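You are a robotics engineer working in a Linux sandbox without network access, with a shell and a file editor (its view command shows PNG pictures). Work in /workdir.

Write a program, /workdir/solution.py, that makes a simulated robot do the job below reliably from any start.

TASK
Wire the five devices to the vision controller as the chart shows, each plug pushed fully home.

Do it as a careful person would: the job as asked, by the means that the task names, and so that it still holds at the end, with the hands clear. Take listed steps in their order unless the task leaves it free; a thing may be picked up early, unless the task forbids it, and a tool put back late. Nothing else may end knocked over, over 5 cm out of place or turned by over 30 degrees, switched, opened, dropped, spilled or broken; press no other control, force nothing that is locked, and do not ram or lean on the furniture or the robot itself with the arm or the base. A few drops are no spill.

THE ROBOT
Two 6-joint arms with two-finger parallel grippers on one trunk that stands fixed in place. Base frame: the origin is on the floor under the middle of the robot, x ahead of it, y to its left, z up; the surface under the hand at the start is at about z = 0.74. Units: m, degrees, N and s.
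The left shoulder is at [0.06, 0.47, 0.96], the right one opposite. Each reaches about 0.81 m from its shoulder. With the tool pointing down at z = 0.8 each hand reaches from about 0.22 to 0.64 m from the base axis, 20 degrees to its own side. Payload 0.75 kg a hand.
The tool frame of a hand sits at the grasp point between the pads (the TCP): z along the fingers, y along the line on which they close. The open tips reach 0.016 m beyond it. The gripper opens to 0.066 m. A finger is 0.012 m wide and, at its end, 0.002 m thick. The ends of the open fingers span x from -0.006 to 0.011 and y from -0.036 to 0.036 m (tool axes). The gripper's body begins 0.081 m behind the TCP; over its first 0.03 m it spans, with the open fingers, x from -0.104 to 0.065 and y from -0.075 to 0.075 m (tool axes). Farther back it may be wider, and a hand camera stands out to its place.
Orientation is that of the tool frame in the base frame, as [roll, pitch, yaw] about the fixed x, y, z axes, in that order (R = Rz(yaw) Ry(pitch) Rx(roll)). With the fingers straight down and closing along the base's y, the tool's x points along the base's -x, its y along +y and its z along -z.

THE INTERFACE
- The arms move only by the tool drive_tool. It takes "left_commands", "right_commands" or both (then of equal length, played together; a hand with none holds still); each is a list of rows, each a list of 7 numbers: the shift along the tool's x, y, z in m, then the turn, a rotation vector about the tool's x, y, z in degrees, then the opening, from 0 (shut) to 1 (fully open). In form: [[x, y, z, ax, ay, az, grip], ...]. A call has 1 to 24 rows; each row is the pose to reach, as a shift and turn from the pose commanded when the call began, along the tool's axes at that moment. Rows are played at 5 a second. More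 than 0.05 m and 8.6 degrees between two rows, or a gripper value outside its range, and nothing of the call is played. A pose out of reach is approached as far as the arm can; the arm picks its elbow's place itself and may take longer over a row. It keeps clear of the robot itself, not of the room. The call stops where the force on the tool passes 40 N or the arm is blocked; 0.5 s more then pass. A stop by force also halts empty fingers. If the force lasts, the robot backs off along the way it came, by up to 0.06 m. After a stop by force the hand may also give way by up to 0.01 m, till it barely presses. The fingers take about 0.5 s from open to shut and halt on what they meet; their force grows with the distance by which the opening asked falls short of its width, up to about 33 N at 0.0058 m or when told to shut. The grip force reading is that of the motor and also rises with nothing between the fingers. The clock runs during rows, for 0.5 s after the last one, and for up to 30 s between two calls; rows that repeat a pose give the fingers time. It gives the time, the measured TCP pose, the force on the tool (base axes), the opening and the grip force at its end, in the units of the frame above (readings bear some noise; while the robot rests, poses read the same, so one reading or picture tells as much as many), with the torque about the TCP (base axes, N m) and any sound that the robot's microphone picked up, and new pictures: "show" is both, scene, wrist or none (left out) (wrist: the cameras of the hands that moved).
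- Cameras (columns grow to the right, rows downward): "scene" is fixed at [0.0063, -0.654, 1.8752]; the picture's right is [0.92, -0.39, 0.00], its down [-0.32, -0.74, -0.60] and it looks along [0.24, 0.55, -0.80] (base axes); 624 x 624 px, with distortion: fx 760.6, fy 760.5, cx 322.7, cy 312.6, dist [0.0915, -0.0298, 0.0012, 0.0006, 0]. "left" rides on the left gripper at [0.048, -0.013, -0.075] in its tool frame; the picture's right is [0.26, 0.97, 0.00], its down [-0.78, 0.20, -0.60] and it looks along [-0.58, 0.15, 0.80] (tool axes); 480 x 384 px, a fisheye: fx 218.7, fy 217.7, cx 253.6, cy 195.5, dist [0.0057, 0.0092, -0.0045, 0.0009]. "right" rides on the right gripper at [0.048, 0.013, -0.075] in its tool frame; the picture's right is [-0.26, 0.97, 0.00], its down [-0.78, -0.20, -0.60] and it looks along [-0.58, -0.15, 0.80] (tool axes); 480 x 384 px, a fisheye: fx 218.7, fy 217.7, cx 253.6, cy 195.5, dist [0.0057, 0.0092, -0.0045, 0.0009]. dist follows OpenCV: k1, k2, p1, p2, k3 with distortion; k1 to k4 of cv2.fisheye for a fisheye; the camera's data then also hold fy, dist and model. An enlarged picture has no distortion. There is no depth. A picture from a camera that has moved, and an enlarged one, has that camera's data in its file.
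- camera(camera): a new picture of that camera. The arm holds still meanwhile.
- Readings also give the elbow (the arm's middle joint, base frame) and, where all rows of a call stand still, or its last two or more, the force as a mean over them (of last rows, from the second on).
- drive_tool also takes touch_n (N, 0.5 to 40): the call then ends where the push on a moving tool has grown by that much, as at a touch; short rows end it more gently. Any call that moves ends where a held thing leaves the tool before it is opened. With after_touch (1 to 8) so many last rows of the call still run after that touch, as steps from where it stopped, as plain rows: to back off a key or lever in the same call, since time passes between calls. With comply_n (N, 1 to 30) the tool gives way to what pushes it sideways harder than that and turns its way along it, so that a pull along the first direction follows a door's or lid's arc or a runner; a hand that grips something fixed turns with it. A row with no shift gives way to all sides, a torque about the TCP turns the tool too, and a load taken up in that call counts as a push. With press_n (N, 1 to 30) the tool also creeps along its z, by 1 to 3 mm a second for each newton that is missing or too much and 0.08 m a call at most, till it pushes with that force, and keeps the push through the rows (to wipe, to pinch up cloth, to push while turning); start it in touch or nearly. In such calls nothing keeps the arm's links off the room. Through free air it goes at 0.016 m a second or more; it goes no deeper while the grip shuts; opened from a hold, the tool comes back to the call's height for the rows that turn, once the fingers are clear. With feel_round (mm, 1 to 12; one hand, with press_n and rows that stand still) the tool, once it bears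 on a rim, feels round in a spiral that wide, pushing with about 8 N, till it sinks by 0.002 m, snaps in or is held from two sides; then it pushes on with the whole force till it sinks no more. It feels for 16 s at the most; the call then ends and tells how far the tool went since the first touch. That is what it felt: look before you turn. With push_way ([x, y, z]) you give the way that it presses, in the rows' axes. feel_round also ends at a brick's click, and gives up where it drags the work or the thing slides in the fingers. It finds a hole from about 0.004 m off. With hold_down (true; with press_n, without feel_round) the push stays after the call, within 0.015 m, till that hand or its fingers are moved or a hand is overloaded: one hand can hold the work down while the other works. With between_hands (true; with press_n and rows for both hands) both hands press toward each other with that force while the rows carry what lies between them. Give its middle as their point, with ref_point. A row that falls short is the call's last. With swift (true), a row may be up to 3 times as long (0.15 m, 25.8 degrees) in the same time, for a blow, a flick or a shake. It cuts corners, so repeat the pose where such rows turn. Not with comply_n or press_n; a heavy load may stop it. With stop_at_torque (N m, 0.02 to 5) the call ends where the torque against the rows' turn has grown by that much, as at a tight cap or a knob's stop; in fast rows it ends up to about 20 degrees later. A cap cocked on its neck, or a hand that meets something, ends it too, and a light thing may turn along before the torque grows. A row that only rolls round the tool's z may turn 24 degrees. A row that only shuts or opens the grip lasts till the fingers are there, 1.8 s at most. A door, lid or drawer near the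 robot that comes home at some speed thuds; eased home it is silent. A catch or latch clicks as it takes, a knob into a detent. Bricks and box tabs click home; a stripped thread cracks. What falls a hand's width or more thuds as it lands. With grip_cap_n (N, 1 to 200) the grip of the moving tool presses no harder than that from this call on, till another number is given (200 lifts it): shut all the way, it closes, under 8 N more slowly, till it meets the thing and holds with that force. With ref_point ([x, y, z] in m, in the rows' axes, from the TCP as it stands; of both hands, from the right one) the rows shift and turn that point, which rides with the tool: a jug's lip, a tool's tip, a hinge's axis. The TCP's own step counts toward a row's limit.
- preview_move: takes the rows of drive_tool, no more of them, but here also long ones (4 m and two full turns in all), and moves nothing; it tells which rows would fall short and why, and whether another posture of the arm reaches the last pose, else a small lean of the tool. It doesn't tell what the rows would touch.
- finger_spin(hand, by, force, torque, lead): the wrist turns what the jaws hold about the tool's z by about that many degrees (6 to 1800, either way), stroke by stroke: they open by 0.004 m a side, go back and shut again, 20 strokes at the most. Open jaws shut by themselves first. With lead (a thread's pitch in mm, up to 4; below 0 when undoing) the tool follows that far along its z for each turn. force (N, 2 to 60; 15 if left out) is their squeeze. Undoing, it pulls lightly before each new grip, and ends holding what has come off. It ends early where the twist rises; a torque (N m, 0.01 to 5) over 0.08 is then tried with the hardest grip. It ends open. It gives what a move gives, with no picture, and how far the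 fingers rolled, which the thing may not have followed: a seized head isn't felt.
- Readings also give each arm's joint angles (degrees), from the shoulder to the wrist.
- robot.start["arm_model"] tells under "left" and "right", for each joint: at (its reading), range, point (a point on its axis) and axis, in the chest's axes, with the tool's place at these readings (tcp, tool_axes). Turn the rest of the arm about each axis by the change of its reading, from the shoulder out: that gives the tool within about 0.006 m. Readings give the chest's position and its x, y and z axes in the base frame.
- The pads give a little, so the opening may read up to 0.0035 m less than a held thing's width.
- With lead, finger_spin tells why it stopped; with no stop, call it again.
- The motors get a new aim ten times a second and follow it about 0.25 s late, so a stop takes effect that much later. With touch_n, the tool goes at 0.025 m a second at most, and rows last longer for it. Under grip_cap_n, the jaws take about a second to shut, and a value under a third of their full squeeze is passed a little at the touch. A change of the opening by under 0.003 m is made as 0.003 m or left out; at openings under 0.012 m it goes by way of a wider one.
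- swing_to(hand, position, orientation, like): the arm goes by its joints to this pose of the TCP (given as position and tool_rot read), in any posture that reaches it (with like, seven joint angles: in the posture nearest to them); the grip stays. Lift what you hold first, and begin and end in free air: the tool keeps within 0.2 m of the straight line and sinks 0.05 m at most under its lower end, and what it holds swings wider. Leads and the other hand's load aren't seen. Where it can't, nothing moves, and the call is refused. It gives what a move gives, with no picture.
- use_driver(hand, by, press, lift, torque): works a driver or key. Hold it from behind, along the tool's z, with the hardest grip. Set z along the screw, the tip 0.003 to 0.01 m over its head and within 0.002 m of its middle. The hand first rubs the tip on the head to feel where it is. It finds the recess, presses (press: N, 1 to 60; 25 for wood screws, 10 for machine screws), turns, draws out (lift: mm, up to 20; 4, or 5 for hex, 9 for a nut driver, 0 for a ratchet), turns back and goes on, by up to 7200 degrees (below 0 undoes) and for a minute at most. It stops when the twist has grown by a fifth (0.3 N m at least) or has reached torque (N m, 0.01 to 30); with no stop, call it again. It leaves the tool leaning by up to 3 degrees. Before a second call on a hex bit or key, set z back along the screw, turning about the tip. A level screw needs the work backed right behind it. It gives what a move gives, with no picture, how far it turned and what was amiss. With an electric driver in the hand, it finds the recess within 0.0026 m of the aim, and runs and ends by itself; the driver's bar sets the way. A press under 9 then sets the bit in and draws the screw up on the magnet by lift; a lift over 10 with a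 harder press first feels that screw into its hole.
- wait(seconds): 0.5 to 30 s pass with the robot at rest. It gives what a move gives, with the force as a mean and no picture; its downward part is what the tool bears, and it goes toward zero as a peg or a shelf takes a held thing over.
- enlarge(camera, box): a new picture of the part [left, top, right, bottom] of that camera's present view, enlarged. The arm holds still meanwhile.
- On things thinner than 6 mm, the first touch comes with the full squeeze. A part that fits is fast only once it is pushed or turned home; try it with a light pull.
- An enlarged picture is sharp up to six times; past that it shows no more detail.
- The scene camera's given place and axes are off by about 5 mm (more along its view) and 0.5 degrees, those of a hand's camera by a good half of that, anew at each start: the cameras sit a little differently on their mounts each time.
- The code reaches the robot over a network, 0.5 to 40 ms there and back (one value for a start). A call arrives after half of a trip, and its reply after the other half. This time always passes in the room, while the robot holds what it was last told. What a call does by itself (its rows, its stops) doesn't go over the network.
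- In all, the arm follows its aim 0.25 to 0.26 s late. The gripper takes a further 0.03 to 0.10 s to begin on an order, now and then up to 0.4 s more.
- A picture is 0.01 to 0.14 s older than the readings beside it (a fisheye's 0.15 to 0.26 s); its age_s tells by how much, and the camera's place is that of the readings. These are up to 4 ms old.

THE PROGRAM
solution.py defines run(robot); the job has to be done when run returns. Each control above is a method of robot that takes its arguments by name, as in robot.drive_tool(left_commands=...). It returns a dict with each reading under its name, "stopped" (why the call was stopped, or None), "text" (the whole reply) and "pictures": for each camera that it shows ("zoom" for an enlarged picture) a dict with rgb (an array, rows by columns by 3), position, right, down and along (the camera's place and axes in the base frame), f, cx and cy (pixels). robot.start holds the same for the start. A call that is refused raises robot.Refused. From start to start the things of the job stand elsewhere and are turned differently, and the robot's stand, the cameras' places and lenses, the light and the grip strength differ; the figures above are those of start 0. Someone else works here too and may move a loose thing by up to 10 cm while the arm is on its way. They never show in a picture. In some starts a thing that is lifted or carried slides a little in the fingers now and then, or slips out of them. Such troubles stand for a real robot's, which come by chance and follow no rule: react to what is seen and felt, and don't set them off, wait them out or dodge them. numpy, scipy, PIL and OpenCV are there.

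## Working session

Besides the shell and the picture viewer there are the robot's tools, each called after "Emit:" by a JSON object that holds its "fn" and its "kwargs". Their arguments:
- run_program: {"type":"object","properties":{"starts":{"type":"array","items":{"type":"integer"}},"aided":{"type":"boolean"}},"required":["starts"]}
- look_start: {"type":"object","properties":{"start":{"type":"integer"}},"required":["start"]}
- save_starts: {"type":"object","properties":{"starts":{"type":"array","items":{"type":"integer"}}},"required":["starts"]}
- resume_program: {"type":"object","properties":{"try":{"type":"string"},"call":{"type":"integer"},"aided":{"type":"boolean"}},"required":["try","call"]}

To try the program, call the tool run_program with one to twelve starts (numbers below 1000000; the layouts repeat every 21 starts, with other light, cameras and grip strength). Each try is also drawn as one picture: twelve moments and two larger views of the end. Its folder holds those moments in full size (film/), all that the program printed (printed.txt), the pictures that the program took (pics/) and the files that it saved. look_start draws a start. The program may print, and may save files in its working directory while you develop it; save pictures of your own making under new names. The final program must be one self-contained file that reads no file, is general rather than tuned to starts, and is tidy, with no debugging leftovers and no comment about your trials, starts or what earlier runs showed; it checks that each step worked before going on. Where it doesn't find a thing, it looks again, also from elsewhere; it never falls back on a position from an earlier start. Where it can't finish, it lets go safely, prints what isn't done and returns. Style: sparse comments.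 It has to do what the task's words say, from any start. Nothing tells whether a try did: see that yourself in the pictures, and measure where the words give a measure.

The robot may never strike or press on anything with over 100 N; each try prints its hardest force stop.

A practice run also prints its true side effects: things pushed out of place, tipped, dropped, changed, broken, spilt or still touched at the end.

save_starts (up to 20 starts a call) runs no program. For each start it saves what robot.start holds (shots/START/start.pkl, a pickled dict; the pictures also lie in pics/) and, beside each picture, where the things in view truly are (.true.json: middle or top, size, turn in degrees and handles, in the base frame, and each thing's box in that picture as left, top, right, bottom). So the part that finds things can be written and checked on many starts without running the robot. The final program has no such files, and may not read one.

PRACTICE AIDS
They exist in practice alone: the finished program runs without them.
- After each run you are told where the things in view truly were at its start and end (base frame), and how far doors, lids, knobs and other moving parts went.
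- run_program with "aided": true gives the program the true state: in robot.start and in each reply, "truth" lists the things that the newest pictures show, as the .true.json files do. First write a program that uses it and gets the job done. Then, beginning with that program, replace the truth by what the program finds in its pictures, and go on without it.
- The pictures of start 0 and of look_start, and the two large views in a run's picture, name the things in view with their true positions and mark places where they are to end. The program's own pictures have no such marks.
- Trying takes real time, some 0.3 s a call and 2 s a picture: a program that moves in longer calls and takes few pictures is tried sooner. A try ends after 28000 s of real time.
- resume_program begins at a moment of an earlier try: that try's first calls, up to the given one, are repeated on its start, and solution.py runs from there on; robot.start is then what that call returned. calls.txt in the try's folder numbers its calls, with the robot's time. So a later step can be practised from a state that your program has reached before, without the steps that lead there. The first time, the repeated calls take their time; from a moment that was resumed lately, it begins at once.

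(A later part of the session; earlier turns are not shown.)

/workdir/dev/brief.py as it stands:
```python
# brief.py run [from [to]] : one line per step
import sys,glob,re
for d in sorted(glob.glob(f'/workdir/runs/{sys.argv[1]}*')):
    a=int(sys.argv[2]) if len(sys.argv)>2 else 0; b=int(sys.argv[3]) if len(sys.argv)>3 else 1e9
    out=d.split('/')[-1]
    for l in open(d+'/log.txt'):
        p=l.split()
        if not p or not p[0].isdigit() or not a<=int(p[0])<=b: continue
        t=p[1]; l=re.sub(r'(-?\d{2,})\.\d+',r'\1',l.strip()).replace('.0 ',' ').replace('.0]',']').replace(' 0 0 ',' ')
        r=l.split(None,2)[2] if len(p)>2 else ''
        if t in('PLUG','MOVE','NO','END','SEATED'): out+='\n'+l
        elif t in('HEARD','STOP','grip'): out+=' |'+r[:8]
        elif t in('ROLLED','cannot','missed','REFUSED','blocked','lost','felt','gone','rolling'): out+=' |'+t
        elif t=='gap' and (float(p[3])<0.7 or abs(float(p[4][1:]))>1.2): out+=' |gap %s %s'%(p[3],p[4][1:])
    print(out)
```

Emit:
{"fn": "run_program", "kwargs": {"starts": [0,1,3,5,6,7,8,9,10,11,12,13]}}

```text
start 0: the program ran to its end; ended at 1191 s after 816 calls; force stops 0; side effects: none; picture: runs/018_start0/film.png
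truly, at the start (base frame, m): green lead middle [0.24, -0.104, 0.743]; green plug middle [0.185, 0.074, 0.747], turned 11.0 degrees; green plug middle [0.229, 0.07, 0.747], turned 11.0 degrees; red lead middle [0.327, -0.289, 0.743]; red plug middle [0.373, -0.124, 0.746], turned -23.0 degrees; red plug middle [0.407, -0.151, 0.746], turned -23.0 degrees; yellow lead middle [0.264, 0.194, 0.743]; yellow plug middle [0.291, 0.037, 0.746], turned -170.0 degrees; yellow plug middle [0.33, 0.057, 0.746], turned -170.0 degrees; white lead middle [0.38, 0.204, 0.743]; white plug middle [0.381, 0.065, 0.746], turned -143.0 degrees; white plug middle [0.407, 0.1, 0.746], turned -143.0 degrees; blue lead middle [0.353, 0.351, 0.743]; blue plug middle [0.305, 0.197, 0.746], turned 170.0 degrees; blue plug middle [0.348, 0.201, 0.746], turned 170.0 degrees
truly, at the end (base frame, m): green lead middle [0.234, 0.46, 0.705]; green plug middle [0.504, 0.425, 0.782], turned -90.0 degrees; red lead middle [0.359, 0.162, 0.759]; red plug middle [0.5, 0.329, 0.781], turned -87.0 degrees; red plug middle [0.501, 0.072, 0.782], turned -91.0 degrees; yellow lead middle [0.375, 0.139, 0.759]; yellow plug middle [0.503, 0.238, 0.782], turned -90.0 degrees; yellow plug middle [0.503, 0.028, 0.782], turned -92.0 degrees; white lead middle [0.383, -0.044, 0.761]; white plug middle [0.501, -0.145, 0.782], turned -91.0 degrees; white plug middle [0.501, -0.016, 0.782], turned -90.0 degrees; blue lead middle [0.357, -0.166, 0.76]; blue plug middle [0.501, -0.28, 0.783], turned -90.0 degrees; blue plug middle [0.501, -0.06, 0.782], turned -90.0 degrees
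Not done: green lead to the controller's CAMERA socket

start 1: the program ran to its end; ended at 858 s after 536 calls; force stops 0; side effects: none; picture: runs/018_start1/film.png
truly, at the start (base frame, m): green lead middle [0.245, -0.289, 0.743]; green plug middle [0.208, -0.106, 0.747], turned 5.0 degrees; green plug middle [0.251, -0.114, 0.747], turned 5.0 degrees; red lead middle [0.32, -0.175, 0.743]; red plug middle [0.323, -0.003, 0.746], turned -8.0 degrees; red plug middle [0.363, -0.021, 0.746], turned -8.0 degrees; yellow lead middle [0.268, 0.204, 0.743]; yellow plug middle [0.204, 0.06, 0.746], turned 153.0 degrees; yellow plug middle [0.247, 0.051, 0.746], turned 153.0 degrees; white lead middle [0.489, 0.211, 0.743]; white plug middle [0.458, 0.08, 0.746], turned 164.0 degrees; white plug middle [0.501, 0.08, 0.746], turned 164.0 degrees; blue lead middle [0.342, 0.291, 0.743]; blue plug middle [0.291, 0.137, 0.746], turned 169.0 degrees; blue plug middle [0.334, 0.141, 0.746], turned 169.0 degrees
truly, at the end (base frame, m): green lead middle [0.343, 0.215, 0.756]; green plug middle [0.503, 0.375, 0.783], turned -90.0 degrees; green plug middle [0.503, 0.066, 0.782], turned -90.0 degrees; red lead middle [0.45, 0.094, 0.758]; red plug middle [0.5, 0.021, 0.782], turned -88.0 degrees; red plug middle [0.501, 0.28, 0.782], turned -91.0 degrees; yellow lead middle [0.358, 0.076, 0.757]; yellow plug middle [0.503, -0.022, 0.782], turned -91.0 degrees; yellow plug middle [0.503, 0.188, 0.782], turned -90.0 degrees; white lead middle [0.374, -0.136, 0.761]; white plug middle [0.501, -0.195, 0.782], turned -91.0 degrees; white plug middle [0.501, -0.066, 0.782], turned -90.0 degrees; blue lead middle [0.517, -0.215, 0.789]; blue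 plug middle [0.501, -0.33, 0.783], turned -90.0 degrees; blue plug middle [0.501, -0.11, 0.782], turned -90.0 degrees
All ten plugs are home.

start 3: the program ran to its end; ended at 991 s after 634 calls; force stops 0; side effects: none; picture: runs/018_start3/film.png
truly, at the start (base frame, m): green lead middle [0.32, -0.22, 0.743]; green plug middle [0.194, -0.082, 0.747], turned 36.0 degrees; green plug middle [0.236, -0.067, 0.747], turned 36.0 degrees; red lead middle [0.482, -0.369, 0.743]; red plug middle [0.462, -0.198, 0.746], turned 0.0 degrees; red plug middle [0.505, -0.21, 0.746], turned 0.0 degrees; yellow lead middle [0.276, 0.147, 0.743]; yellow plug middle [0.303, -0.013, 0.746], turned -163.0 degrees; yellow plug middle [0.34, 0.01, 0.746], turned -163.0 degrees; white lead middle [0.487, 0.078, 0.745]; white plug middle [0.451, -0.04, 0.746], turned 146.0 degrees; white plug middle [0.493, -0.053, 0.746], turned 146.0 degrees; blue lead middle [0.441, 0.184, 0.743]; blue plug middle [0.41, 0.025, 0.746], turned 176.0 degrees; blue plug middle [0.453, 0.034, 0.746], turned 176.0 degrees
truly, at the end (base frame, m): green lead middle [0.341, 0.221, 0.76]; green plug middle [0.503, 0.375, 0.782], turned -89.0 degrees; green plug middle [0.503, 0.066, 0.782], turned -89.0 degrees; red lead middle [0.351, 0.155, 0.756]; red plug middle [0.501, 0.28, 0.782], turned -90.0 degrees; red plug middle [0.5, 0.023, 0.783], turned -93.0 degrees; yellow lead middle [0.357, 0.089, 0.759]; yellow plug middle [0.503, -0.022, 0.782], turned -90.0 degrees; yellow plug middle [0.503, 0.188, 0.782], turned -90.0 degrees; white lead middle [0.376, -0.15, 0.76]; white plug middle [0.501, -0.196, 0.782], turned -88.0 degrees; white plug middle [0.501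, -0.066, 0.782], turned -92.0 degrees; blue lead middle [0.368, -0.192, 0.775]; blue plug middle [0.501, -0.33, 0.782], turned -92.0 degrees; blue plug middle [0.501, -0.11, 0.782], turned -88.0 degrees
All ten plugs are home.

start 5: the program ran to its end; ended at 733 s after 488 calls; force stops 0; side effects: none; picture: runs/018_start5/film.png
truly, at the start (base frame, m): green lead middle [0.262, -0.259, 0.743]; green plug middle [0.221, -0.077, 0.747], turned 6.0 degrees; green plug middle [0.265, -0.084, 0.747], turned 6.0 degrees; red lead middle [0.445, -0.22, 0.743]; red plug middle [0.383, -0.06, 0.746], turned 14.0 degrees; red plug middle [0.427, -0.061, 0.746], turned 14.0 degrees; yellow lead middle [0.287, 0.222, 0.743]; yellow plug middle [0.189, 0.093, 0.746], turned 150.0 degrees; yellow plug middle [0.232, 0.082, 0.746], turned 150.0 degrees; white lead middle [0.4, 0.144, 0.744]; white plug middle [0.449, 0.015, 0.746], turned -158.0 degrees; white plug middle [0.479, 0.043, 0.746], turned -149.0 degrees; blue lead middle [0.382, 0.168, 0.745]; blue plug middle [0.319, 0.012, 0.746], turned 166.0 degrees; blue plug middle [0.365, 0.026, 0.746], turned 159.0 degrees
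truly, at the end (base frame, m): green lead middle [0.401, 0.134, 0.766]; green plug middle [0.503, 0.375, 0.782], turned -89.0 degrees; green plug middle [0.503, 0.065, 0.782], turned -88.0 degrees; red lead middle [0.368, 0.103, 0.755]; red plug middle [0.501, 0.279, 0.782], turned -89.0 degrees; red plug middle [0.5, 0.021, 0.782], turned -86.0 degrees; yellow lead middle [0.359, 0.09, 0.756]; yellow plug middle [0.503, -0.022, 0.782], turned -91.0 degrees; yellow plug middle [0.503, 0.188, 0.782], turned -90.0 degrees; white lead middle [0.383, -0.096, 0.758]; white plug middle [0.501, -0.195, 0.782], turned -91.0 degrees; white plug middle [0.501, -0.066, 0.782], turned -90.0 degrees; blue lead middle [0.382, -0.16, 0.761]; blue plug middle [0.501, -0.33, 0.782], turned -92.0 degrees; blue plug middle [0.501, -0.11, 0.782], turned -90.0 degrees
All ten plugs are home.

start 6: the program ran to its end; ended at 911 s after 611 calls; force stops 0; side effects: none; picture: runs/018_start6/film.png
truly, at the start (base frame, m): green lead middle [0.229, -0.252, 0.743]; green plug middle [0.239, -0.066, 0.747], turned -10.0 degrees; green plug middle [0.279, -0.085, 0.747], turned -10.0 degrees; red lead middle [0.318, -0.237, 0.743]; red plug middle [0.352, -0.068, 0.746], turned -18.0 degrees; red plug middle [0.388, -0.093, 0.746], turned -18.0 degrees; yellow lead middle [0.24, 0.266, 0.743]; yellow plug middle [0.2, 0.109, 0.746], turned 173.0 degrees; yellow plug middle [0.243, 0.115, 0.746], turned 173.0 degrees; white lead middle [0.411, 0.197, 0.744]; white plug middle [0.432, 0.059, 0.746], turned -163.0 degrees; white plug middle [0.468, 0.082, 0.746], turned -163.0 degrees; blue lead middle [0.361, 0.236, 0.743]; blue plug middle [0.306, 0.083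, 0.746], turned 168.0 degrees; blue plug middle [0.35, 0.087, 0.746], turned 168.0 degrees
truly, at the end (base frame, m): green lead middle [0.342, 0.227, 0.757]; green plug middle [0.503, 0.375, 0.783], turned -90.0 degrees; green plug middle [0.503, 0.066, 0.782], turned -90.0 degrees; red lead middle [0.389, 0.082, 0.76]; red plug middle [0.5, 0.28, 0.782], turned -89.0 degrees; red plug middle [0.5, 0.021, 0.782], turned -86.0 degrees; yellow lead middle [0.357, 0.088, 0.758]; yellow plug middle [0.503, -0.022, 0.782], turned -90.0 degrees; yellow plug middle [0.503, 0.188, 0.782], turned -90.0 degrees; white lead middle [0.381, -0.097, 0.759]; white plug middle [0.501, -0.195, 0.782], turned -91.0 degrees; white plug middle [0.501, -0.066, 0.782], turned -90.0 degrees; blue lead middle [0.429, -0.145, 0.765]; blue plug middle [0.501, -0.111, 0.782], turned -88.0 degrees; blue plug middle [0.501, -0.329, 0.782], turned -93.0 degrees
All ten plugs are home.

start 7: the program ran to its end; ended at 1473 s after 1007 calls; force stops 1, the hardest at 40 N; side effects: none; picture: runs/018_start7/film.png
truly, at the start (base frame, m): green lead middle [0.22, -0.306, 0.743]; green plug middle [0.206, -0.12, 0.747], turned -2.0 degrees; green plug middle [0.247, -0.134, 0.747], turned -2.0 degrees; red lead middle [0.353, -0.178, 0.743]; red plug middle [0.307, -0.013, 0.746], turned 9.0 degrees; red plug middle [0.35, -0.018, 0.746], turned 9.0 degrees; yellow lead middle [0.317, 0.255, 0.743]; yellow plug middle [0.204, 0.138, 0.746], turned 143.0 degrees; yellow plug middle [0.245, 0.123, 0.746], turned 143.0 degrees; white lead middle [0.479, 0.228, 0.743]; white plug middle [0.436, 0.104, 0.746], turned 156.0 degrees; white plug middle [0.479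, 0.098, 0.746], turned 156.0 degrees; blue lead middle [0.405, 0.171, 0.744]; blue plug middle [0.396, 0.013, 0.746], turned -174.0 degrees; blue plug middle [0.437, 0.03, 0.746], turned -174.0 degrees
truly, at the end (base frame, m): green lead middle [0.376, 0.265, 0.761]; green plug middle [0.277, 0.425, 0.748], turned 180.0 degrees; green plug middle [0.503, 0.375, 0.782], turned -90.0 degrees; red lead middle [0.35, 0.145, 0.756]; red plug middle [0.501, 0.28, 0.782], turned -90.0 degrees; red plug middle [0.5, 0.022, 0.782], turned -89.0 degrees; yellow lead middle [0.357, 0.088, 0.761]; yellow plug middle [0.503, -0.022, 0.782], turned -91.0 degrees; yellow plug middle [0.503, 0.188, 0.782], turned -90.0 degrees; white lead middle [0.428, -0.17, 0.769]; white plug middle [0.501, -0.195, 0.782], turned -89.0 degrees; white plug middle [0.501, -0.066, 0.782], turned -90.0 degrees; blue lead middle [0.403, -0.218, 0.757]; blue plug middle [0.501, -0.33, 0.782], turned -89.0 degrees; blue plug middle [0.501, -0.11, 0.782], turned -90.0 degrees
Not done: green lead to the controller's CAMERA socket

start 8: the program ran to its end; ended at 1433 s after 948 calls; force stops 0; side effects: none; picture: runs/018_start8/film.png
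truly, at the start (base frame, m): green lead middle [0.301, -0.248, 0.744]; green plug middle [0.212, -0.084, 0.747], turned 22.0 degrees; green plug middle [0.257, -0.081, 0.747], turned 22.0 degrees; red lead middle [0.338, -0.311, 0.744]; red plug middle [0.367, -0.147, 0.746], turned -12.0 degrees; red plug middle [0.395, -0.157, 0.746], turned -13.0 degrees; yellow lead middle [0.422, 0.109, 0.743]; yellow plug middle [0.308, -0.007, 0.746], turned 143.0 degrees; yellow plug middle [0.349, -0.023, 0.746], turned 143.0 degrees; white lead middle [0.397, 0.177, 0.745]; white plug middle [0.444, 0.046, 0.746], turned -153.0 degrees; white plug middle [0.474, 0.076, 0.746], turned -150.0 degrees; blue lead middle [0.279, 0.219, 0.743]; blue plug middle [0.283, 0.056, 0.746], turned -173.0 degrees; blue plug middle [0.322, 0.076, 0.746], turned -165.0 degrees
truly, at the end (base frame, m): green lead middle [0.41, 0.336, 0.758]; green plug middle [0.216, 0.256, 0.747], turned -81.0 degrees; green plug middle [0.465, 0.149, 0.76], turned -35.0 degrees; red lead middle [0.378, 0.089, 0.758]; red plug middle [0.501, 0.28, 0.782], turned -90.0 degrees; red plug middle [0.5, 0.021, 0.782], turned -87.0 degrees; yellow lead middle [0.455, 0.124, 0.758]; yellow plug middle [0.503, -0.022, 0.782], turned -91.0 degrees; yellow plug middle [0.503, 0.188, 0.782], turned -91.0 degrees; white lead middle [0.378, -0.107, 0.763]; white plug middle [0.501, -0.195, 0.782], turned -90.0 degrees; white plug middle [0.501, -0.066, 0.782], turned -89.0 degrees; blue lead middle [0.381, -0.161, 0.761]; blue plug middle [0.501, -0.33, 0.782], turned -92.0 degrees; blue plug middle [0.501, -0.11, 0.782], turned -91.0 degrees
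Not done: green lead to the device's CAMERA socket; green lead to the controller's CAMERA socket

start 9: the program ran to its end; ended at 1254 s after 813 calls; force stops 1, the hardest at 46 N; side effects: none; picture: runs/018_start9/film.png
truly, at the start (base frame, m): green lead middle [0.32, -0.3, 0.743]; green plug middle [0.251, -0.128, 0.747], turned 15.0 degrees; green plug middle [0.295, -0.128, 0.747], turned 15.0 degrees; red lead middle [0.451, -0.357, 0.744]; red plug middle [0.372, -0.208, 0.746], turned 26.0 degrees; red plug middle [0.415, -0.201, 0.746], turned 26.0 degrees; yellow lead middle [0.409, 0.151, 0.743]; yellow plug middle [0.324, 0.012, 0.746], turned 156.0 degrees; yellow plug middle [0.367, 0.006, 0.746], turned 156.0 degrees; white lead middle [0.483, 0.213, 0.744]; white plug middle [0.451, 0.088, 0.746], turned 157.0 degrees; white plug middle [0.494, 0.083, 0.746], turned 157.0 degrees; blue lead middle [0.293, 0.287, 0.743]; blue plug middle [0.32, 0.127, 0.746], turned -163.0 degrees; blue plug middle [0.356, 0.151, 0.746], turned -163.0 degrees; wiring chart middle [0.768, -0.098, 0.903], turned -82.0 degrees
truly, at the end (base frame, m): green lead middle [0.379, 0.23, 0.758]; green plug middle [0.503, 0.066, 0.782], turned -91.0 degrees; green plug middle [0.504, 0.375, 0.782], turned -90.0 degrees; red lead middle [0.411, 0.063, 0.763]; red plug middle [0.501, 0.279, 0.782], turned -87.0 degrees; red plug middle [0.5, 0.022, 0.782], turned -85.0 degrees; yellow lead middle [0.358, 0.088, 0.759]; yellow plug middle [0.503, -0.022, 0.782], turned -90.0 degrees; yellow plug middle [0.503, 0.188, 0.782], turned -90.0 degrees; white lead middle [0.392, -0.085, 0.76]; white plug middle [0.501, -0.195, 0.782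], turned -92.0 degrees; white plug middle [0.501, -0.066, 0.782], turned -91.0 degrees; blue lead middle [0.357, -0.211, 0.76]; blue plug middle [0.501, -0.33, 0.782], turned -90.0 degrees; blue plug middle [0.501, -0.11, 0.782], turned -89.0 degrees
All ten plugs are home.

start 10: the program ran to its end; ended at 1006 s after 661 calls; force stops 2, the hardest at 40 N; side effects: none; picture: runs/018_start10/film.png
truly, at the start (base frame, m): green lead middle [0.345, -0.318, 0.744]; green plug middle [0.246, -0.16, 0.747], turned 24.0 degrees; green plug middle [0.289, -0.154, 0.747], turned 24.0 degrees; red lead middle [0.312, -0.369, 0.744]; red plug middle [0.367, -0.217, 0.747], turned -36.0 degrees; red plug middle [0.412, -0.232, 0.747], turned -24.0 degrees; yellow lead middle [0.277, 0.137, 0.743]; yellow plug middle [0.289, 0.003, 0.746], turned 157.0 degrees; yellow plug middle [0.332, -0.002, 0.746], turned 157.0 degrees; white lead middle [0.43, 0.146, 0.743]; white plug middle [0.451, 0.009, 0.746], turned -163.0 degrees; white plug middle [0.487, 0.032, 0.746], turned -163.0 degrees; blue lead middle [0.373, 0.287, 0.743]; blue plug middle [0.302, 0.141, 0.746], turned 162.0 degrees; blue plug middle [0.346, 0.139, 0.746], turned 162.0 degrees; wiring chart middle [0.759, -0.089, 0.903], turned -94.0 degrees
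truly, at the end (base frame, m): green lead middle [0.455, 0.235, 0.774]; green plug middle [0.503, 0.066, 0.783], turned -91.0 degrees; green plug middle [0.503, 0.375, 0.782], turned 89.0 degrees; red lead middle [0.392, 0.083, 0.757]; red plug middle [0.5, 0.28, 0.781], turned -91.0 degrees; red plug middle [0.5, 0.022, 0.782], turned -90.0 degrees; yellow lead middle [0.409, 0.166, 0.766]; yellow plug middle [0.503, -0.022, 0.782], turned -89.0 degrees; yellow plug middle [0.503, 0.188, 0.782], turned -90.0 degrees; white lead middle [0.402, -0.069, 0.762]; white plug middle [0.501, -0.194, 0.782], turned -92.0 degrees; white plug middle [0.501, -0.065, 0.782], turned -92.0 degrees; blue lead middle [0.357, -0.216, 0.758]; blue plug middle [0.501, -0.33, 0.782], turned -91.0 degrees; blue plug middle [0.501, -0.11, 0.782], turned -90.0 degrees
All ten plugs are home.

start 11: the program ran to its end; ended at 1563 s after 1001 calls; force stops 1, the hardest at 40 N; side effects: none; picture: runs/018_start11/film.png
truly, at the start (base frame, m): green lead middle [0.263, -0.258, 0.743]; green plug middle [0.188, -0.088, 0.747], turned 17.0 degrees; green plug middle [0.232, -0.086, 0.747], turned 17.0 degrees; red lead middle [0.483, -0.301, 0.743]; red plug middle [0.451, -0.143, 0.746], turned 23.0 degrees; red plug middle [0.494, -0.137, 0.746], turned 23.0 degrees; yellow lead middle [0.338, 0.177, 0.743]; yellow plug middle [0.353, 0.017, 0.746], turned -166.0 degrees; yellow plug middle [0.393, 0.034, 0.746], turned -168.0 degrees; white lead middle [0.342, 0.235, 0.746]; white plug middle [0.404, 0.113, 0.747], turned -144.0 degrees; white plug middle [0.435, 0.144, 0.746], turned -145.0 degrees; blue lead middle [0.268, 0.169, 0.744]; blue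 plug middle [0.237, 0.007, 0.746], turned 176.0 degrees; blue plug middle [0.281, 0.022, 0.746], turned 178.0 degrees
truly, at the end (base frame, m): green lead middle [0.241, 0.173, 0.713]; green plug middle [0.113, 0.212, 0.488], turned 45.0 degrees; green plug middle [0.503, 0.067, 0.782], turned -92.0 degrees; red lead middle [0.428, 0.2, 0.774]; red plug middle [0.5, 0.28, 0.783], turned -92.0 degrees; red plug middle [0.5, 0.023, 0.783], turned -96.0 degrees; yellow lead middle [0.357, 0.089, 0.758]; yellow plug middle [0.503, -0.022, 0.782], turned -90.0 degrees; yellow plug middle [0.503, 0.188, 0.782], turned -90.0 degrees; white lead middle [0.374, -0.118, 0.761]; white plug middle [0.501, -0.195, 0.782], turned -91.0 degrees; white plug middle [0.501, -0.066, 0.782], turned -89.0 degrees; blue lead middle [0.477, -0.164, 0.776]; blue plug middle [0.501, -0.33, 0.782], turned -90.0 degrees; blue plug middle [0.501, -0.11, 0.782], turned -89.0 degrees
Not done: green lead to the device's CAMERA socket

start 12: the program ran to its end; ended at 772 s after 537 calls; force stops 0; side effects: none; picture: runs/018_start12/film.png
truly, at the start (base frame, m): green lead middle [0.239, -0.254, 0.743]; green plug middle [0.267, -0.07, 0.747], turned -15.0 degrees; green plug middle [0.305, -0.093, 0.747], turned -15.0 degrees; red lead middle [0.377, -0.355, 0.743]; red plug middle [0.408, -0.186, 0.746], turned -17.0 degrees; red plug middle [0.445, -0.209, 0.746], turned -17.0 degrees; yellow lead middle [0.273, 0.134, 0.743]; yellow plug middle [0.328, -0.019, 0.746], turned -153.0 degrees; yellow plug middle [0.36, 0.011, 0.746], turned -153.0 degrees; white lead middle [0.415, 0.11, 0.743]; white plug middle [0.437, -0.027, 0.746], turned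 -163.0 degrees; white plug middle [0.474, -0.003, 0.746], turned -163.0 degrees; blue lead middle [0.284, 0.292, 0.743]; blue plug middle [0.322, 0.135, 0.746], turned -159.0 degrees; blue plug middle [0.357, 0.161, 0.746], turned -159.0 degrees
truly, at the end (base frame, m): green lead middle [0.344, 0.199, 0.758]; green plug middle [0.503, 0.375, 0.782], turned -90.0 degrees; green plug middle [0.503, 0.065, 0.783], turned -88.0 degrees; red lead middle [0.39, 0.076, 0.763]; red plug middle [0.501, 0.28, 0.782], turned -89.0 degrees; red plug middle [0.5, 0.021, 0.782], turned -87.0 degrees; yellow lead middle [0.357, 0.088, 0.759]; yellow plug middle [0.503, -0.022, 0.782], turned -90.0 degrees; yellow plug middle [0.503, 0.188, 0.782], turned -90.0 degrees; white lead middle [0.397, -0.073, 0.763]; white plug middle [0.501, -0.194, 0.782], turned -93.0 degrees; white plug middle [0.501, -0.066, 0.782], turned -90.0 degrees; blue lead middle [0.357, -0.213, 0.76]; blue plug middle [0.501, -0.33, 0.783], turned -90.0 degrees; blue plug middle [0.501, -0.11, 0.782], turned -89.0 degrees
All ten plugs are home.

start 13: the program ran to its end; ended at 703 s after 477 calls; force stops 0; side effects: none; picture: runs/018_start13/film.png
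truly, at the start (base frame, m): green lead middle [0.271, -0.323, 0.743]; green plug middle [0.22, -0.144, 0.747], turned 9.0 degrees; green plug middle [0.264, -0.149, 0.747], turned 9.0 degrees; red lead middle [0.427, -0.309, 0.743]; red plug middle [0.396, -0.146, 0.746], turned 16.0 degrees; red plug middle [0.44, -0.146, 0.746], turned 16.0 degrees; yellow lead middle [0.227, 0.311, 0.743]; yellow plug middle [0.233, 0.148, 0.746], turned -170.0 degrees; yellow plug middle [0.272, 0.167, 0.746], turned -170.0 degrees; white lead middle [0.439, 0.121, 0.743]; white plug middle [0.408, -0.015, 0.746], turned 175.0 degrees; white plug middle [0.451, -0.006, 0.746], turned 175.0 degrees; blue lead middle [0.323, 0.319, 0.743]; blue plug middle [0.32, 0.157, 0.746], turned -174.0 degrees; blue plug middle [0.36, 0.174, 0.746], turned -174.0 degrees
truly, at the end (base frame, m): green lead middle [0.401, 0.133, 0.767]; green plug middle [0.503, 0.375, 0.782], turned -89.0 degrees; green plug middle [0.503, 0.065, 0.782], turned -88.0 degrees; red lead middle [0.369, 0.099, 0.756]; red plug middle [0.501, 0.279, 0.782], turned -88.0 degrees; red plug middle [0.5, 0.021, 0.782], turned -87.0 degrees; yellow lead middle [0.358, 0.089, 0.757]; yellow plug middle [0.503, -0.022, 0.782], turned -90.0 degrees; yellow plug middle [0.503, 0.188, 0.782], turned -90.0 degrees; white lead middle [0.381, -0.097, 0.759]; white plug middle [0.501, -0.194, 0.782], turned -92.0 degrees; white plug middle [0.501, -0.066, 0.782], turned -90.0 degrees; blue lead middle [0.382, -0.16, 0.762]; blue plug middle [0.501, -0.33, 0.782], turned -91.0 degrees; blue plug middle [0.501, -0.109, 0.782], turned -93.0 degrees
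All ten plugs are home.
```

```bash
cd /workdir && python3 dev/brief.py 018_start0; python3 dev/brief.py 018_start7; python3 dev/brief.py 018_start8
```

```text
018_start0
38 PLUG white left -0.066 [420 86 -50] (0.016, 0) [40 -10 0] |17 |snap
70 PLUG white right -0.195 [341 -124 -60] (0.016, 0) [25 0 -0] |16 |snap |felt
98 MOVE red right 0.022 [409 -139 70] (0.016, 0) [20 0] to [420 90 60] |11
113 PLUG red left 0.022 [413 87 70] (0.016, 0) [25 0 0] |11 |snap
143 MOVE red left 0.28 [249 15 100] (0.016, 0.004) [10 10] to [345 150 71] |blocked
149 MOVE red right 0.28 [249 15 100] (0.023, 0.004) [10 10] to [375 75 63] |11
164 PLUG red left 0.28 [376 78 60] (0.016, 0) [20 0 0] |11 |snap
193 MOVE blue left -0.11 [349 186 -100] (0.016, 0) [30 0] to [300 -90 -78] |19
208 PLUG blue right -0.11 [290 -84 -100] (0.016, 0) [30 0 -0] |19 |felt |snap
236 MOVE blue left -0.33 [290 183 -150] (0.016, 0.004) [10 0] to [285 -90 -74] |20
251 PLUG blue right -0.33 [277 -95 -90] (0.016, 0) [20 0 -0] |19 |snap
282 PLUG yellow left 0.188 [338 80 -40] (0.016, 0.004) [20 0 0] |0
295 PLUG yellow left 0.188 [324 68 -80] (0.016, 0) [25 0 0] |11 |snap
325 PLUG yellow left -0.022 [333 62 -70] (0.016, 0) [25 0 0] |11 |snap
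356 MOVE green left 0.066 [225 80 100] (0.016, 0) [0 20] to [315 240 80] |16 |ROLLED |rolling
375 PLUG green left 0.375 [308 236 90] (0.016, 0) [20 0 0] |13 |snap
409 MOVE green left 0.066 [209 381 -170] tow 0.025 [20 -10] to [420 555 -143] |2.9
433 MOVE green left 0.066 [225 465 173] tow 0.035 [10 10] to [420 180 128] |left Non |left Non
456 MOVE green left 0.066 [235 464 174] tow 0.045 [10 10] to [420 195 129] |left Non |left Non
479 MOVE green left 0.066 [255 463 174] tow 0.065 [10 10] to [420 225 133] |3.2
503 MOVE green left 0.066 [214 333 -155] tow 0.035 [20 -10] to [420 555 -135] |blocked
519 MOVE green left 0.066 [232 343 -147] tow 0.055 [20 0] to [420 555 -135] |blocked
535 MOVE green left 0.066 [256 360 -143] tow 0.085 [10 0] to [420 555 -135] |3.2
559 MOVE green left 0.066 [256 457 10] tow 0.065 [-10 0] to [390 240 -47] |2.6
581 MOVE green left 0.066 [206 325 -157] tow 0.025 [30 0] to [405 555 -132] |2.9
605 MOVE green left 0.066 [213 465 -3.5] tow 0.025 [-20 0] to [390 195 -53] |gone
619 MOVE green left 0.066 [263 466 5.2] tow 0.075 [-10 0] to [390 240 -48] |2.2
641 MOVE green left 0.066 [259 350 -153] tow 0.085 [10 0] to [420 555 -134] |2.9
665 MOVE green left 0.066 [262 461 6.1] tow 0.075 [-10 0] to [390 240 -47] |gone
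679 MOVE green left 0.066 [242 460 1.8] tow 0.055 [-10 0] to [405 210 -49] |2.2
701 MOVE green left 0.066 [205 315 -156] tow 0.025 [30 0] to [390 555 -129] |3.2
725 MOVE green left 0.066 [244 475 -177] tow 0.055 [10 10] to [420 195 129] |gone
741 MOVE green left 0.066 [214 476 -3.7] tow 0.025 [-20 0] to [375 195 -56] |gone
755 MOVE green left 0.066 [274 476 -7.3] tow 0.085 [0 0] to [420 225 -47] |gone |gap 0.878 -1.7 |gap 0.905 -2.3
814 SEATED 9 {'green': 18, 'red': 0, 'yellow': 0, 'white': 0, 'blue': 0}
816 END real 2.21e+03 cpu 139
018_start7
44 MOVE white left -0.195 [426 90 -120] (0.016, 0.004) [10 0] to [270 -75 -150] |16
61 PLUG white right -0.195 [277 -81 -130] (0.016, 0) [25 10 -0] |16 |felt |snap
94 PLUG white right -0.066 [481 110 60] (0.016, 0) [40 -10 -0] |17 |felt |missed |felt |missed |snap |felt
165 PLUG red right 0.022 [352 -4.4 90] (0.016, 0) [30 0 15] |11 |snap
196 PLUG red left 0.28 [295 58 80] (0.016, 0) [20 0 0] |11 |thud |left sto
213 PLUG red left 0.28 [283 85 100] (0.016, 0) [20 0 0] |11 |snap
244 PLUG blue right -0.11 [424 -112 -100] (0.016, 0) [20 0 -0] |22 |ROLLED
259 PLUG blue right -0.11 [417 -267 -90] (0.016, 0) [30 0 -0] |22 |felt |snap
295 PLUG blue right -0.33 [280 -92 -130] (0.016, 0) [20 10 -0] |20 |snap
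328 PLUG yellow left 0.188 [239 117 -130] (0.016, 0.004) [25 0 0] |11 |snap
357 PLUG yellow left -0.022 [207 138 -120] (0.016, 0.004) [30 -10 -15] |11 |snap
389 MOVE green right 0.066 [248 -119 90] (0.016, 0) [10 10] to [285 45 64] |13
404 PLUG green left 0.066 [284 45 80] (0.021, 0) [25 0 0] |14 |snap
443 MOVE green left 0.375 [213 25 -165] tow 0.035 [20 0] to [420 315 -129] |2.9
467 MOVE green left 0.375 [204 153 178] tow 0.025 [20 0] to [420 345 -141] |blocked
483 MOVE green left 0.375 [260 151 147] tow 0.085 [10 0] to [420 270 -154] |2.5 |pop
503 PLUG green left 0.375 [361 227 -10] (0.021, 0) [20 0 0] |13 |snap |right st |gap 0 0.0 |gap 0 0.0 |gap 0 0.0 |gap 0 0.0 |gap 0.873 -1.4
629 MOVE green left 0.066 [217 355 -154] tow 0.035 [20 -10] to [420 555 -137] |blocked
645 MOVE green left 0.066 [246 365 -173] tow 0.065 [10 0] to [420 555 -137] |2.5
669 MOVE green left 0.066 [219 432 12] tow 0.035 [-20 0] to [390 150 -53] |2.5
691 MOVE green left 0.066 [216 281 -134] tow 0.035 [20 -10] to [420 555 -128] |blocked
705 MOVE green left 0.066 [233 306 -118] tow 0.065 [10 -10] to [420 540 -129] |gone
719 MOVE green left 0.066 [214 315 -134] tow 0.045 [20 -10] to [390 555 -128] |blocked
733 MOVE green left 0.066 [246 336 -171] tow 0.085 [10 0] to [420 555 -132] |2.9
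757 MOVE green left 0.066 [220 433 13] tow 0.035 [-20 0] to [390 150 -53] |2.5
779 MOVE green left 0.066 [212 242 -169] tow 0.025 [20 0] to [390 540 -124] |blocked
795 MOVE green left 0.066 [263 272 -133] tow 0.085 [10 0] to [420 555 -126] |gone
809 MOVE green left 0.066 [254 305 -136] tow 0.085 [20 0] to [390 555 -124] |gone
825 MOVE green left 0.066 [268 327 -151] tow 0.105 [10 0] to [420 555 -129] |gone
841 MOVE green left 0.066 [244 327 -137] tow 0.075 [20 0] to [405 555 -128] |gone
857 MOVE green left 0.066 [254 348 -159] tow 0.085 [10 0] to [420 555 -132] |2.9
881 MOVE green left 0.066 [208 407 21] tow 0.025 [-20 10] to [405 120 -51] |2.2
903 MOVE green left 0.066 [289 264 -108] tow 0.025 [10 0] to [420 555 -115] |gone
917 MOVE green left 0.066 [220 275 -178] tow 0.035 [10 0] to [390 480 -133] |3.2
937 MOVE green left 0.066 [205 339 121] cord 0.025 [10 30] to [278 373 91] |3.2
1005 SEATED 9 {'green': 18, 'red': 0, 'yellow': 0, 'white': 0, 'blue': 0}
1007 END real 2.91e+03 cpu 173
018_start8
40 MOVE white left -0.195 [461 33 -60] (0.016, 0) [20 0] to [375 -90 -87] |17
55 PLUG white right -0.195 [377 -88 -80] (0.016, 0) [20 0 -0] |17 |snap
86 PLUG white right -0.066 [510 53 40] (0.016, 0) [40 0 -0] |17 |snap |felt
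114 PLUG red right 0.022 [405 -144 80] (0.016, 0) [30 0 15] |blocked
120 PLUG red right 0.022 [405 -144 80] (0.016, 0.004) [30 0 15] |11 |snap |felt
150 PLUG red left 0.28 [367 -42 50] (0.016, 0) [20 -20 0] |11 |snap
181 MOVE blue left -0.11 [342 51 -80] (0.011, 0) [20 0] to [360 -105 -81] |20
196 PLUG blue right -0.11 [353 -105 -90] (0.016, 0) [25 0 -0] |20 |snap |felt
227 MOVE blue left -0.33 [286 90 -87] cord 0.015 [10 0] to [338 -53 -51] |3.2
244 PLUG blue right -0.33 [368 -94 -50] (0.016, 0) [20 0 -0] |20 |snap
273 PLUG yellow left 0.188 [356 -27 -130] (0.016, 0.004) [25 0 0]
285 PLUG yellow left -0.022 [347 -22 -110] (0.016, 0.004) [30 0 -15]
297 MOVE yellow left -0.022 [367 27 -113] cord 0.015 [10 0] to [313 -13 -146] |2.9
314 PLUG yellow left -0.022 [271 -42 -140] (0.016, 0) [30 0 -15] |11 |snap
342 MOVE yellow left 0.188 [350 -35 -150] (0.016, 0.004) [10 0] to [270 90 159] |11
359 PLUG yellow left 0.188 [266 91 160] (0.016, 0) [25 0 0] |11 |felt |snap
394 MOVE green right 0.066 [261 -73 110] (0.016, 0) [30 0] to [315 135 70] |13
414 PLUG green left 0.066 [308 130 80] (0.016, 0) [30 0 0] |13 |snap
450 MOVE green left 0.375 [211 12 -169] tow 0.025 [30 0] to [420 315 -127] |3.5
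474 MOVE green left 0.375 [209 153 176] tow 0.025 [30 0] to [405 330 -142] |blocked
490 MOVE green left 0.375 [266 143 149] tow 0.085 [10 0] to [420 270 -154] |2.9
514 MOVE green left 0.375 [267 167 -176] tow 0.085 [10 0] to [420 285 -153] |2.9
538 MOVE green left 0.375 [264 168 -158] tow 0.085 [10 0] to [420 285 -153] |2.6
562 MOVE green left 0.375 [259 164 -151] tow 0.075 [10 0] to [420 285 -152] |2.3
586 MOVE green left 0.375 [267 166 -167] tow 0.085 [10 0] to [420 285 -152] |2.9
610 MOVE green left 0.375 [265 163 -166] tow 0.085 [10 0] to [420 285 -151] |2.9
634 MOVE green left 0.375 [267 166 -165] tow 0.085 [10 0] to [420 285 -151] |2.9
658 MOVE green left 0.375 [267 167 -166] tow 0.085 [10 0] to [420 285 -151] |3.2
682 MOVE green left 0.375 [266 164 -167] tow 0.085 [10 0] to [420 285 -151] |2.9
706 MOVE green left 0.375 [266 165 -166] tow 0.085 [10 0] to [420 285 -151] |2.6
730 MOVE green left 0.375 [267 167 -166] tow 0.085 [10 0] to [420 285 -152] |2.6
754 MOVE green left 0.375 [266 165 -167] tow 0.085 [10 0] to [420 285 -151] |2.9
778 MOVE green left 0.375 [266 166 -171] tow 0.085 [10 0] to [420 285 -152] |2.9
802 MOVE green left 0.375 [266 165 -173] tow 0.085 [10 0] to [420 285 -152] |3.2
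826 MOVE green left 0.375 [270 164 -178] tow 0.085 [10 0] to [420 270 -153] |2.9
850 MOVE green left 0.375 [203 147 173] tow 0.015 [30 0] to [420 345 -140] |3.5 |pop |gap 0 0.0 |gap 0 0.0 |gap 0 0.0 |gap 0 0.0
946 SEATED 8 {'green': 18, 'red': 0, 'yellow': 0, 'white': 0, 'blue': 0}
948 END real 2.77e+03 cpu 169
```

```bash
cd /workdir && for s in 11 1 3 5 6 9 10 12 13; do python3 dev/brief.py 018_start$s | awk 'NR==1 || /green|SEATED/' | head -32; done
```

```text
018_start11
534 MOVE green right 0.066 [225 -72 110] (0.016, 0.004) [10 10] to [300 105 69] |13
549 PLUG green left 0.066 [299 103 80] (0.016, 0) [25 0 0] |13 |snap
579 MOVE green right 0.375 [199 -160 116] cord 0.055 [20 30] to [257 24 76] |0
597 MOVE green left 0.375 [199 -26 -163] tow 0.025 [30 -10] to [405 330 -122] |blocked
613 MOVE green left 0.375 [243 -3.7 -158] tow 0.075 [10 0] to [405 270 -127] |2.9
635 MOVE green left 0.375 [196 112 179] tow 0.025 [30 0] to [390 330 -135] |blocked
651 MOVE green left 0.375 [226 117 -160] tow 0.055 [20 0] to [420 285 -145] |2.6
675 MOVE green left 0.375 [214 127 -168] tow 0.045 [20 0] to [420 300 -145] |2.6
699 MOVE green left 0.375 [204 147 -178] tow 0.035 [20 0] to [420 315 -146] |3.1
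723 MOVE green left 0.375 [199 166 -170] tow 0.025 [30 0] to [405 345 -142] |blocked
739 MOVE green left 0.375 [218 171 -165] tow 0.045 [20 0] to [420 330 -146] |blocked
755 MOVE green left 0.375 [228 174 -172] tow 0.055 [10 0] to [420 315 -148] |2.6
779 MOVE green left 0.375 [238 168 171] tow 0.065 [10 0] to [420 300 -151] |2.9
803 MOVE green left 0.375 [196 157 -174] tow 0.025 [30 0] to [405 345 -141] |2.9
827 MOVE green left 0.375 [228 190 -179] tow 0.055 [10 0] to [420 330 -149] |3.1
851 MOVE green left 0.375 [209 184 -170] tow 0.035 [20 0] to [420 345 -147] |3.4
875 MOVE green left 0.375 [217 192 175] tow 0.045 [10 0] to [420 330 -149] |2.6
899 MOVE green left 0.375 [194 183 -175] tow 0.025 [30 0] to [405 345 -145] |3.4
923 MOVE green left 0.375 [198 187 -168] tow 0.025 [30 0] to [405 360 -143] |blocked
939 MOVE green left 0.375 [217 196 -163] tow 0.045 [20 0] to [420 345 -147] |2.9 |gap 0.598 0.1 |gap 0.838 -1.4 |gap 0.943 -1.5 |gap 0.779 -1.4
999 SEATED 9 {'green': 18, 'red': 0, 'yellow': 0, 'white': 0, 'blue': 0}
018_start1
408 MOVE green right 0.066 [254 -101 90] (0.016, 0) [20 10] to [315 90 78] |14
423 PLUG green left 0.066 [315 85 80] (0.016, 0) [25 0 0] |14 |snap
453 MOVE green right 0.375 [206 -142 91] cord 0.015 [0 20] to [271 46 58] |3.4
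470 PLUG green left 0.375 [298 97 60] (0.016, 0) [20 0 0] |14 |snap
534 SEATED 10 {'green': 0, 'red': 0, 'yellow': 0, 'white': 0, 'blue': 0}
362 PLUG green left 0.375 [263 79 150] (0.016, 0.004) [20 0 0] |14 |left sto |missed
403 PLUG green left 0.375 [290 83 -130] (0.016, 0) [20 0 0] |14 |left sto |missed |missed |left sto |missed |missed
476 PLUG green left 0.375 [247 324 180] (0.016, 0) [20 0 0] |12 |ROLLED |rolling
492 PLUG green left 0.375 [259 318 180] (0.016, 0) [20 0 0] |12 |ROLLED |rolling
511 PLUG green left 0.375 [337 221 60] (0.016, 0.004) [20 0 0] |12 |ROLLED |rolling
529 PLUG green left 0.375 [378 322 180] (0.016, 0) [20 -10 0] |14 |snap
558 MOVE green left 0.066 [422 363 63] tow 0.065 [10 0] to [390 270 44] |2.8
574 PLUG green left 0.066 [433 327 -30] (0.016, 0) [30 -10 0] |14 |snap
659 SEATED 10 {'green': 0, 'red': 0, 'yellow': 0, 'white': 0, 'blue': 0}
534 MOVE green right 0.066 [225 -72 110] (0.016, 0.004) [10 10] to [300 105 69] |13
549 PLUG green left 0.066 [299 103 80] (0.016, 0) [25 0 0] |13 |snap
579 MOVE green right 0.375 [199 -160 116] cord 0.055 [20 30] to [257 24 76] |0
597 MOVE green left 0.375 [199 -26 -163] tow 0.025 [30 -10] to [405 330 -122] |blocked
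613 MOVE green left 0.375 [243 -3.7 -158] tow 0.075 [10 0] to [405 270 -127] |2.9
635 MOVE green left 0.375 [196 112 179] tow 0.025 [30 0] to [390 330 -135] |blocked
651 MOVE green left 0.375 [226 117 -160] tow 0.055 [20 0] to [420 285 -145] |2.6
675 MOVE green left 0.375 [214 127 -168] tow 0.045 [20 0] to [420 300 -145] |2.6
699 MOVE green left 0.375 [204 147 -178] tow 0.035 [20 0] to [420 315 -146] |3.1
723 MOVE green left 0.375 [199 166 -170] tow 0.025 [30 0] to [405 345 -142] |blocked
739 MOVE green left 0.375 [218 171 -165] tow 0.045 [20 0] to [420 330 -146] |blocked
755 MOVE green left 0.375 [228 174 -172] tow 0.055 [10 0] to [420 315 -148] |2.6
779 MOVE green left 0.375 [238 168 171] tow 0.065 [10 0] to [420 300 -151] |2.9
803 MOVE green left 0.375 [196 157 -174] tow 0.025 [30 0] to [405 345 -141] |2.9
827 MOVE green left 0.375 [228 190 -179] tow 0.055 [10 0] to [420 330 -149] |3.1
851 MOVE green left 0.375 [209 184 -170] tow 0.035 [20 0] to [420 345 -147] |3.4
875 MOVE green left 0.375 [217 192 175] tow 0.045 [10 0] to [420 330 -149] |2.6
018_start3
451 MOVE green right 0.066 [244 -58 110] (0.016, 0) [20 10] to [390 120 73] |14
466 PLUG green left 0.066 [387 119 60] (0.016, 0) [30 0 0] |14 |snap
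497 MOVE green right 0.375 [208 -162 111] cord 0.055 [10 30] to [241 -42 82] |0
511 MOVE green right 0.375 [232 -207 132] tow 0.105 [10 10] to [390 -165 155] |3.2
527 MOVE green right 0.375 [245 -110 160] (0.016, 0) [20 0] to [390 120 68] |18 |ROLLED |rolling
544 MOVE green left 0.375 [320 39 80] (0.016, 0) [10 0] to [375 135 71] |14
560 PLUG green left 0.375 [374 134 70] (0.016, 0) [20 0 0] |14 |snap
632 SEATED 10 {'green': 0, 'red': 0, 'yellow': 0, 'white': 0, 'blue': 0}
018_start5
358 MOVE green right 0.066 [273 -136 130] (0.016, 0) [30 0] to [345 105 88] |13
374 PLUG green left 0.066 [349 100 90] (0.016, 0) [25 0 0] |13 |snap
404 MOVE green right 0.375 [224 -63 90] (0.016, 0.004) [10 10] to [345 90 60] |14
419 PLUG green left 0.375 [349 87 60] (0.016, 0) [20 0 0] |13 |snap
486 SEATED 10 {'green': 0, 'red': 0, 'yellow': 0, 'white': 0, 'blue': 0}
018_start6
437 MOVE green right 0.066 [288 -73 80] (0.016, 0) [20 0] to [315 105 60] |13
452 PLUG green left 0.066 [307 104 80] (0.016, 0) [30 0 0] |13 |snap
484 MOVE green right 0.375 [206 -80 119] tow 0.095 [20 20] to [390 -180 137] |0
504 MOVE green right 0.375 [215 -102 122] tow 0.115 [30 10] to [405 -225 134] |2.8
523 MOVE green right 0.375 [304 -104 90] (0.016, 0) [20 0] to [300 105 80] |13
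538 PLUG green left 0.375 [300 102 80] (0.016, 0) [20 0 0] |13
555 PLUG green left 0.375 [336 199 60] (0.016, 0) [20 0 0] |13 |snap
609 SEATED 10 {'green': 0, 'red': 0, 'yellow': 0, 'white': 0, 'blue': 0}
018_start9
453 MOVE green right 0.066 [221 -178 120] (0.016, 0) [30 10] to [330 90 89] |14
468 PLUG green left 0.066 [331 86 90] (0.016, 0) [25 0 0] |14 |left sto
485 PLUG green left 0.066 [336 83 90] (0.021, 0) [25 0 0] |14 |snap
517 MOVE green right 0.375 [441 -344 170] (0.009, 0.004) [0 0] to [270 30 149] |blocked
525 MOVE green right 0.375 [441 -344 170] (0.011, 0) [0 0] to [270 30 150] |blocked
533 MOVE green right 0.375 [440 -343 170] (0.009, 0.004) [10 0] to [270 30 149] |blocked
541 MOVE green right 0.375 [491 -357 156] cord 0.015 [0 -38] to [364 38 86] |blocked
551 MOVE green right 0.375 [441 -344 170] (0.016, 0.004) [0 -10] to [270 30 149] |blocked
559 MOVE green right 0.375 [440 -344 170] (0.011, 0) [0 0] to [270 30 150] |blocked
567 MOVE green right 0.375 [440 -343 170] (0.021, 0) [-10 0] to [285 30 110] |blocked
575 MOVE green right 0.375 [491 -357 155] cord 0.015 [0 -38] to [364 53 86] |blocked
585 MOVE green right 0.375 [441 -343 170] (0.009, 0.004) [0 0] to [270 30 150] |pop |14 |gap 0.148 -8.1 |gap 0.18 -8.2 |gap 0.137 -8.7 |gap 0.0624 -7.5
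659 PLUG green left 0.375 [276 28 150] (0.016, 0.004) [20 0 0] |14 |missed |missed |missed |left sto |missed
762 PLUG green left 0.375 [365 185 90] (0.016, 0.004) [20 0 0] |14 |snap
811 SEATED 10 {'green': 0, 'red': 0, 'yellow': 0, 'white': 0, 'blue': 0}
018_start10
362 PLUG green left 0.375 [263 79 150] (0.016, 0.004) [20 0 0] |14 |left sto |missed
403 PLUG green left 0.375 [290 83 -130] (0.016, 0) [20 0 0] |14 |left sto |missed |missed |left sto |missed |missed
476 PLUG green left 0.375 [247 324 180] (0.016, 0) [20 0 0] |12 |ROLLED |rolling
492 PLUG green left 0.375 [259 318 180] (0.016, 0) [20 0 0] |12 |ROLLED |rolling
511 PLUG green left 0.375 [337 221 60] (0.016, 0.004) [20 0 0] |12 |ROLLED |rolling
529 PLUG green left 0.375 [378 322 180] (0.016, 0) [20 -10 0] |14 |snap
558 MOVE green left 0.066 [422 363 63] tow 0.065 [10 0] to [390 270 44] |2.8
574 PLUG green left 0.066 [433 327 -30] (0.016, 0) [30 -10 0] |14 |snap
659 SEATED 10 {'green': 0, 'red': 0, 'yellow': 0, 'white': 0, 'blue': 0}
018_start12
388 MOVE green right 0.066 [318 -84 70] (0.016, 0.004) [10 0] to [405 60 42] |13
403 PLUG green left 0.066 [399 64 50] (0.016, 0) [25 0 0] |14 |snap
433 MOVE green right 0.375 [264 -24 50] (0.016, 0.004) [10 10] to [360 75 36] |14
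448 PLUG green left 0.375 [358 78 40] (0.016, 0) [20 0 0] |13 |snap
535 SEATED 10 {'green': 0, 'red': 0, 'yellow': 0, 'white': 0, 'blue': 0}
018_start13
351 MOVE green right 0.066 [274 -167 120] (0.016, 0) [30 0] to [330 105 82] |13
367 PLUG green left 0.066 [329 97 80] (0.016, 0) [25 0 0] |13 |snap
397 MOVE green right 0.375 [222 -130 100] (0.016, 0.004) [10 10] to [345 90 61] |13
412 PLUG green left 0.375 [339 89 70] (0.016, 0) [20 0 0] |13 |snap
475 SEATED 10 {'green': 0, 'red': 0, 'yellow': 0, 'white': 0, 'blue': 0}
```

```bash
cd /workdir && cat dev/tv.py dev/pickmaps.py; ls runs/018_start8/t0*.jpg | tr '\n' ' '
```

```text
# montage of table maps: tv.py run ncols call...
import sys,glob,cv2,numpy as np,os
d=sorted(glob.glob(f'/workdir/runs/{sys.argv[1]}*'))[0]; n=int(sys.argv[2]); F=[]
A=sorted(glob.glob(d+'/t0*.jpg')+glob.glob(d+'/t1*.jpg'))
for p in sys.argv[3:]:
    a,b=map(int,p.split('-')) if '-' in p else (int(p),int(p))
    F+=[f for f in A if a<=int(os.path.basename(f)[1:5])<=b]
ims=[]
for f in F[:24]:
    im=cv2.imread(f); cv2.putText(im,os.path.basename(f)[1:-4],(4,400),0,1,(0,0,0),5); cv2.putText(im,os.path.basename(f)[1:-4],(4,400),0,1,(255,255,255),2); ims.append(im)
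while len(ims)%n: ims.append(0*ims[0])
im=np.vstack([np.hstack(ims[i:i+n]) for i in range(0,len(ims),n)]); s=min(1,1800/im.shape[1])
cv2.imwrite('/workdir/view/b.png',cv2.resize(im,None,fx=s,fy=s,interpolation=cv2.INTER_AREA))
# pickmaps.py run start:call ...
import sys,glob,cv2,numpy as np,os
ims=[]
for a in sys.argv[2:]:
    s,c=a.split(':'); d=glob.glob(f'/workdir/runs/{sys.argv[1]}_start{s}')[0]
    A=sorted(glob.glob(d+'/t0*.jpg')+glob.glob(d+'/t1*.jpg')); f=min(A,key=lambda f:abs(int(os.path.basename(f)[1:5])-int(c)))
    im=cv2.imread(f); t=s+' '+os.path.basename(f)[1:-4]
    cv2.putText(im,t,(4,400),0,1,(0,0,0),5); cv2.putText(im,t,(4,400),0,1,(255,255,255),2); ims.append(im)
n=2 if len(ims)<9 else 3
while len(ims)%n: ims.append(0*ims[0])
im=np.vstack([np.hstack(ims[i:i+n]) for i in range(0,len(ims),n)]); s=min(1,(1500 if n==2 else 1950)/im.shape[1])
cv2.imwrite('/workdir/view/b.png',cv2.resize(im,None,fx=s,fy=s,interpolation=cv2.INTER_AREA))
runs/018_start8/t0040.jpg runs/018_start8/t0055.jpg runs/018_start8/t0086.jpg runs/018_start8/t0114.jpg runs/018_start8/t0120.jpg runs/018_start8/t0150.jpg runs/018_start8/t0181.jpg runs/018_start8/t0196.jpg runs/018_start8/t0227.jpg runs/018_start8/t0244.jpg runs/018_start8/t0273.jpg runs/018_start8/t0285.jpg runs/018_start8/t0297.jpg runs/018_start8/t0314.jpg runs/018_start8/t0342.jpg runs/018_start8/t0359.jpg runs/018_start8/t0394.jpg runs/018_start8/t0414.jpg runs/018_start8/t0450.jpg runs/018_start8/t0474.jpg runs/018_start8/t0490.jpg runs/018_start8/t0514.jpg runs/018_start8/t0538.jpg runs/018_start8/t0562.jpg runs/018_start8/t0586.jpg runs/018_start8/t0610.jpg runs/018_start8/t0634.jpg runs/018_start8/t0658.jpg runs/018_start8/t0682.jpg runs/018_start8/t0706.jpg runs/018_start8/t0730.jpg runs/018_start8/t0754.jpg runs/018_start8/t0778.jpg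 runs/018_start8/t0802.jpg runs/018_start8/t0826.jpg runs/018_start8/t0850.jpg runs/018_start8/t0948.jpg 
```

```bash
cd /workdir && python3 dev/pickmaps.py 018 0:356 0:375 0:409 8:394 8:414 8:450 11:534 11:549 11:579 11:597 7:389 7:404 7:443 7:467 7:503
```

```text
(no output)
```

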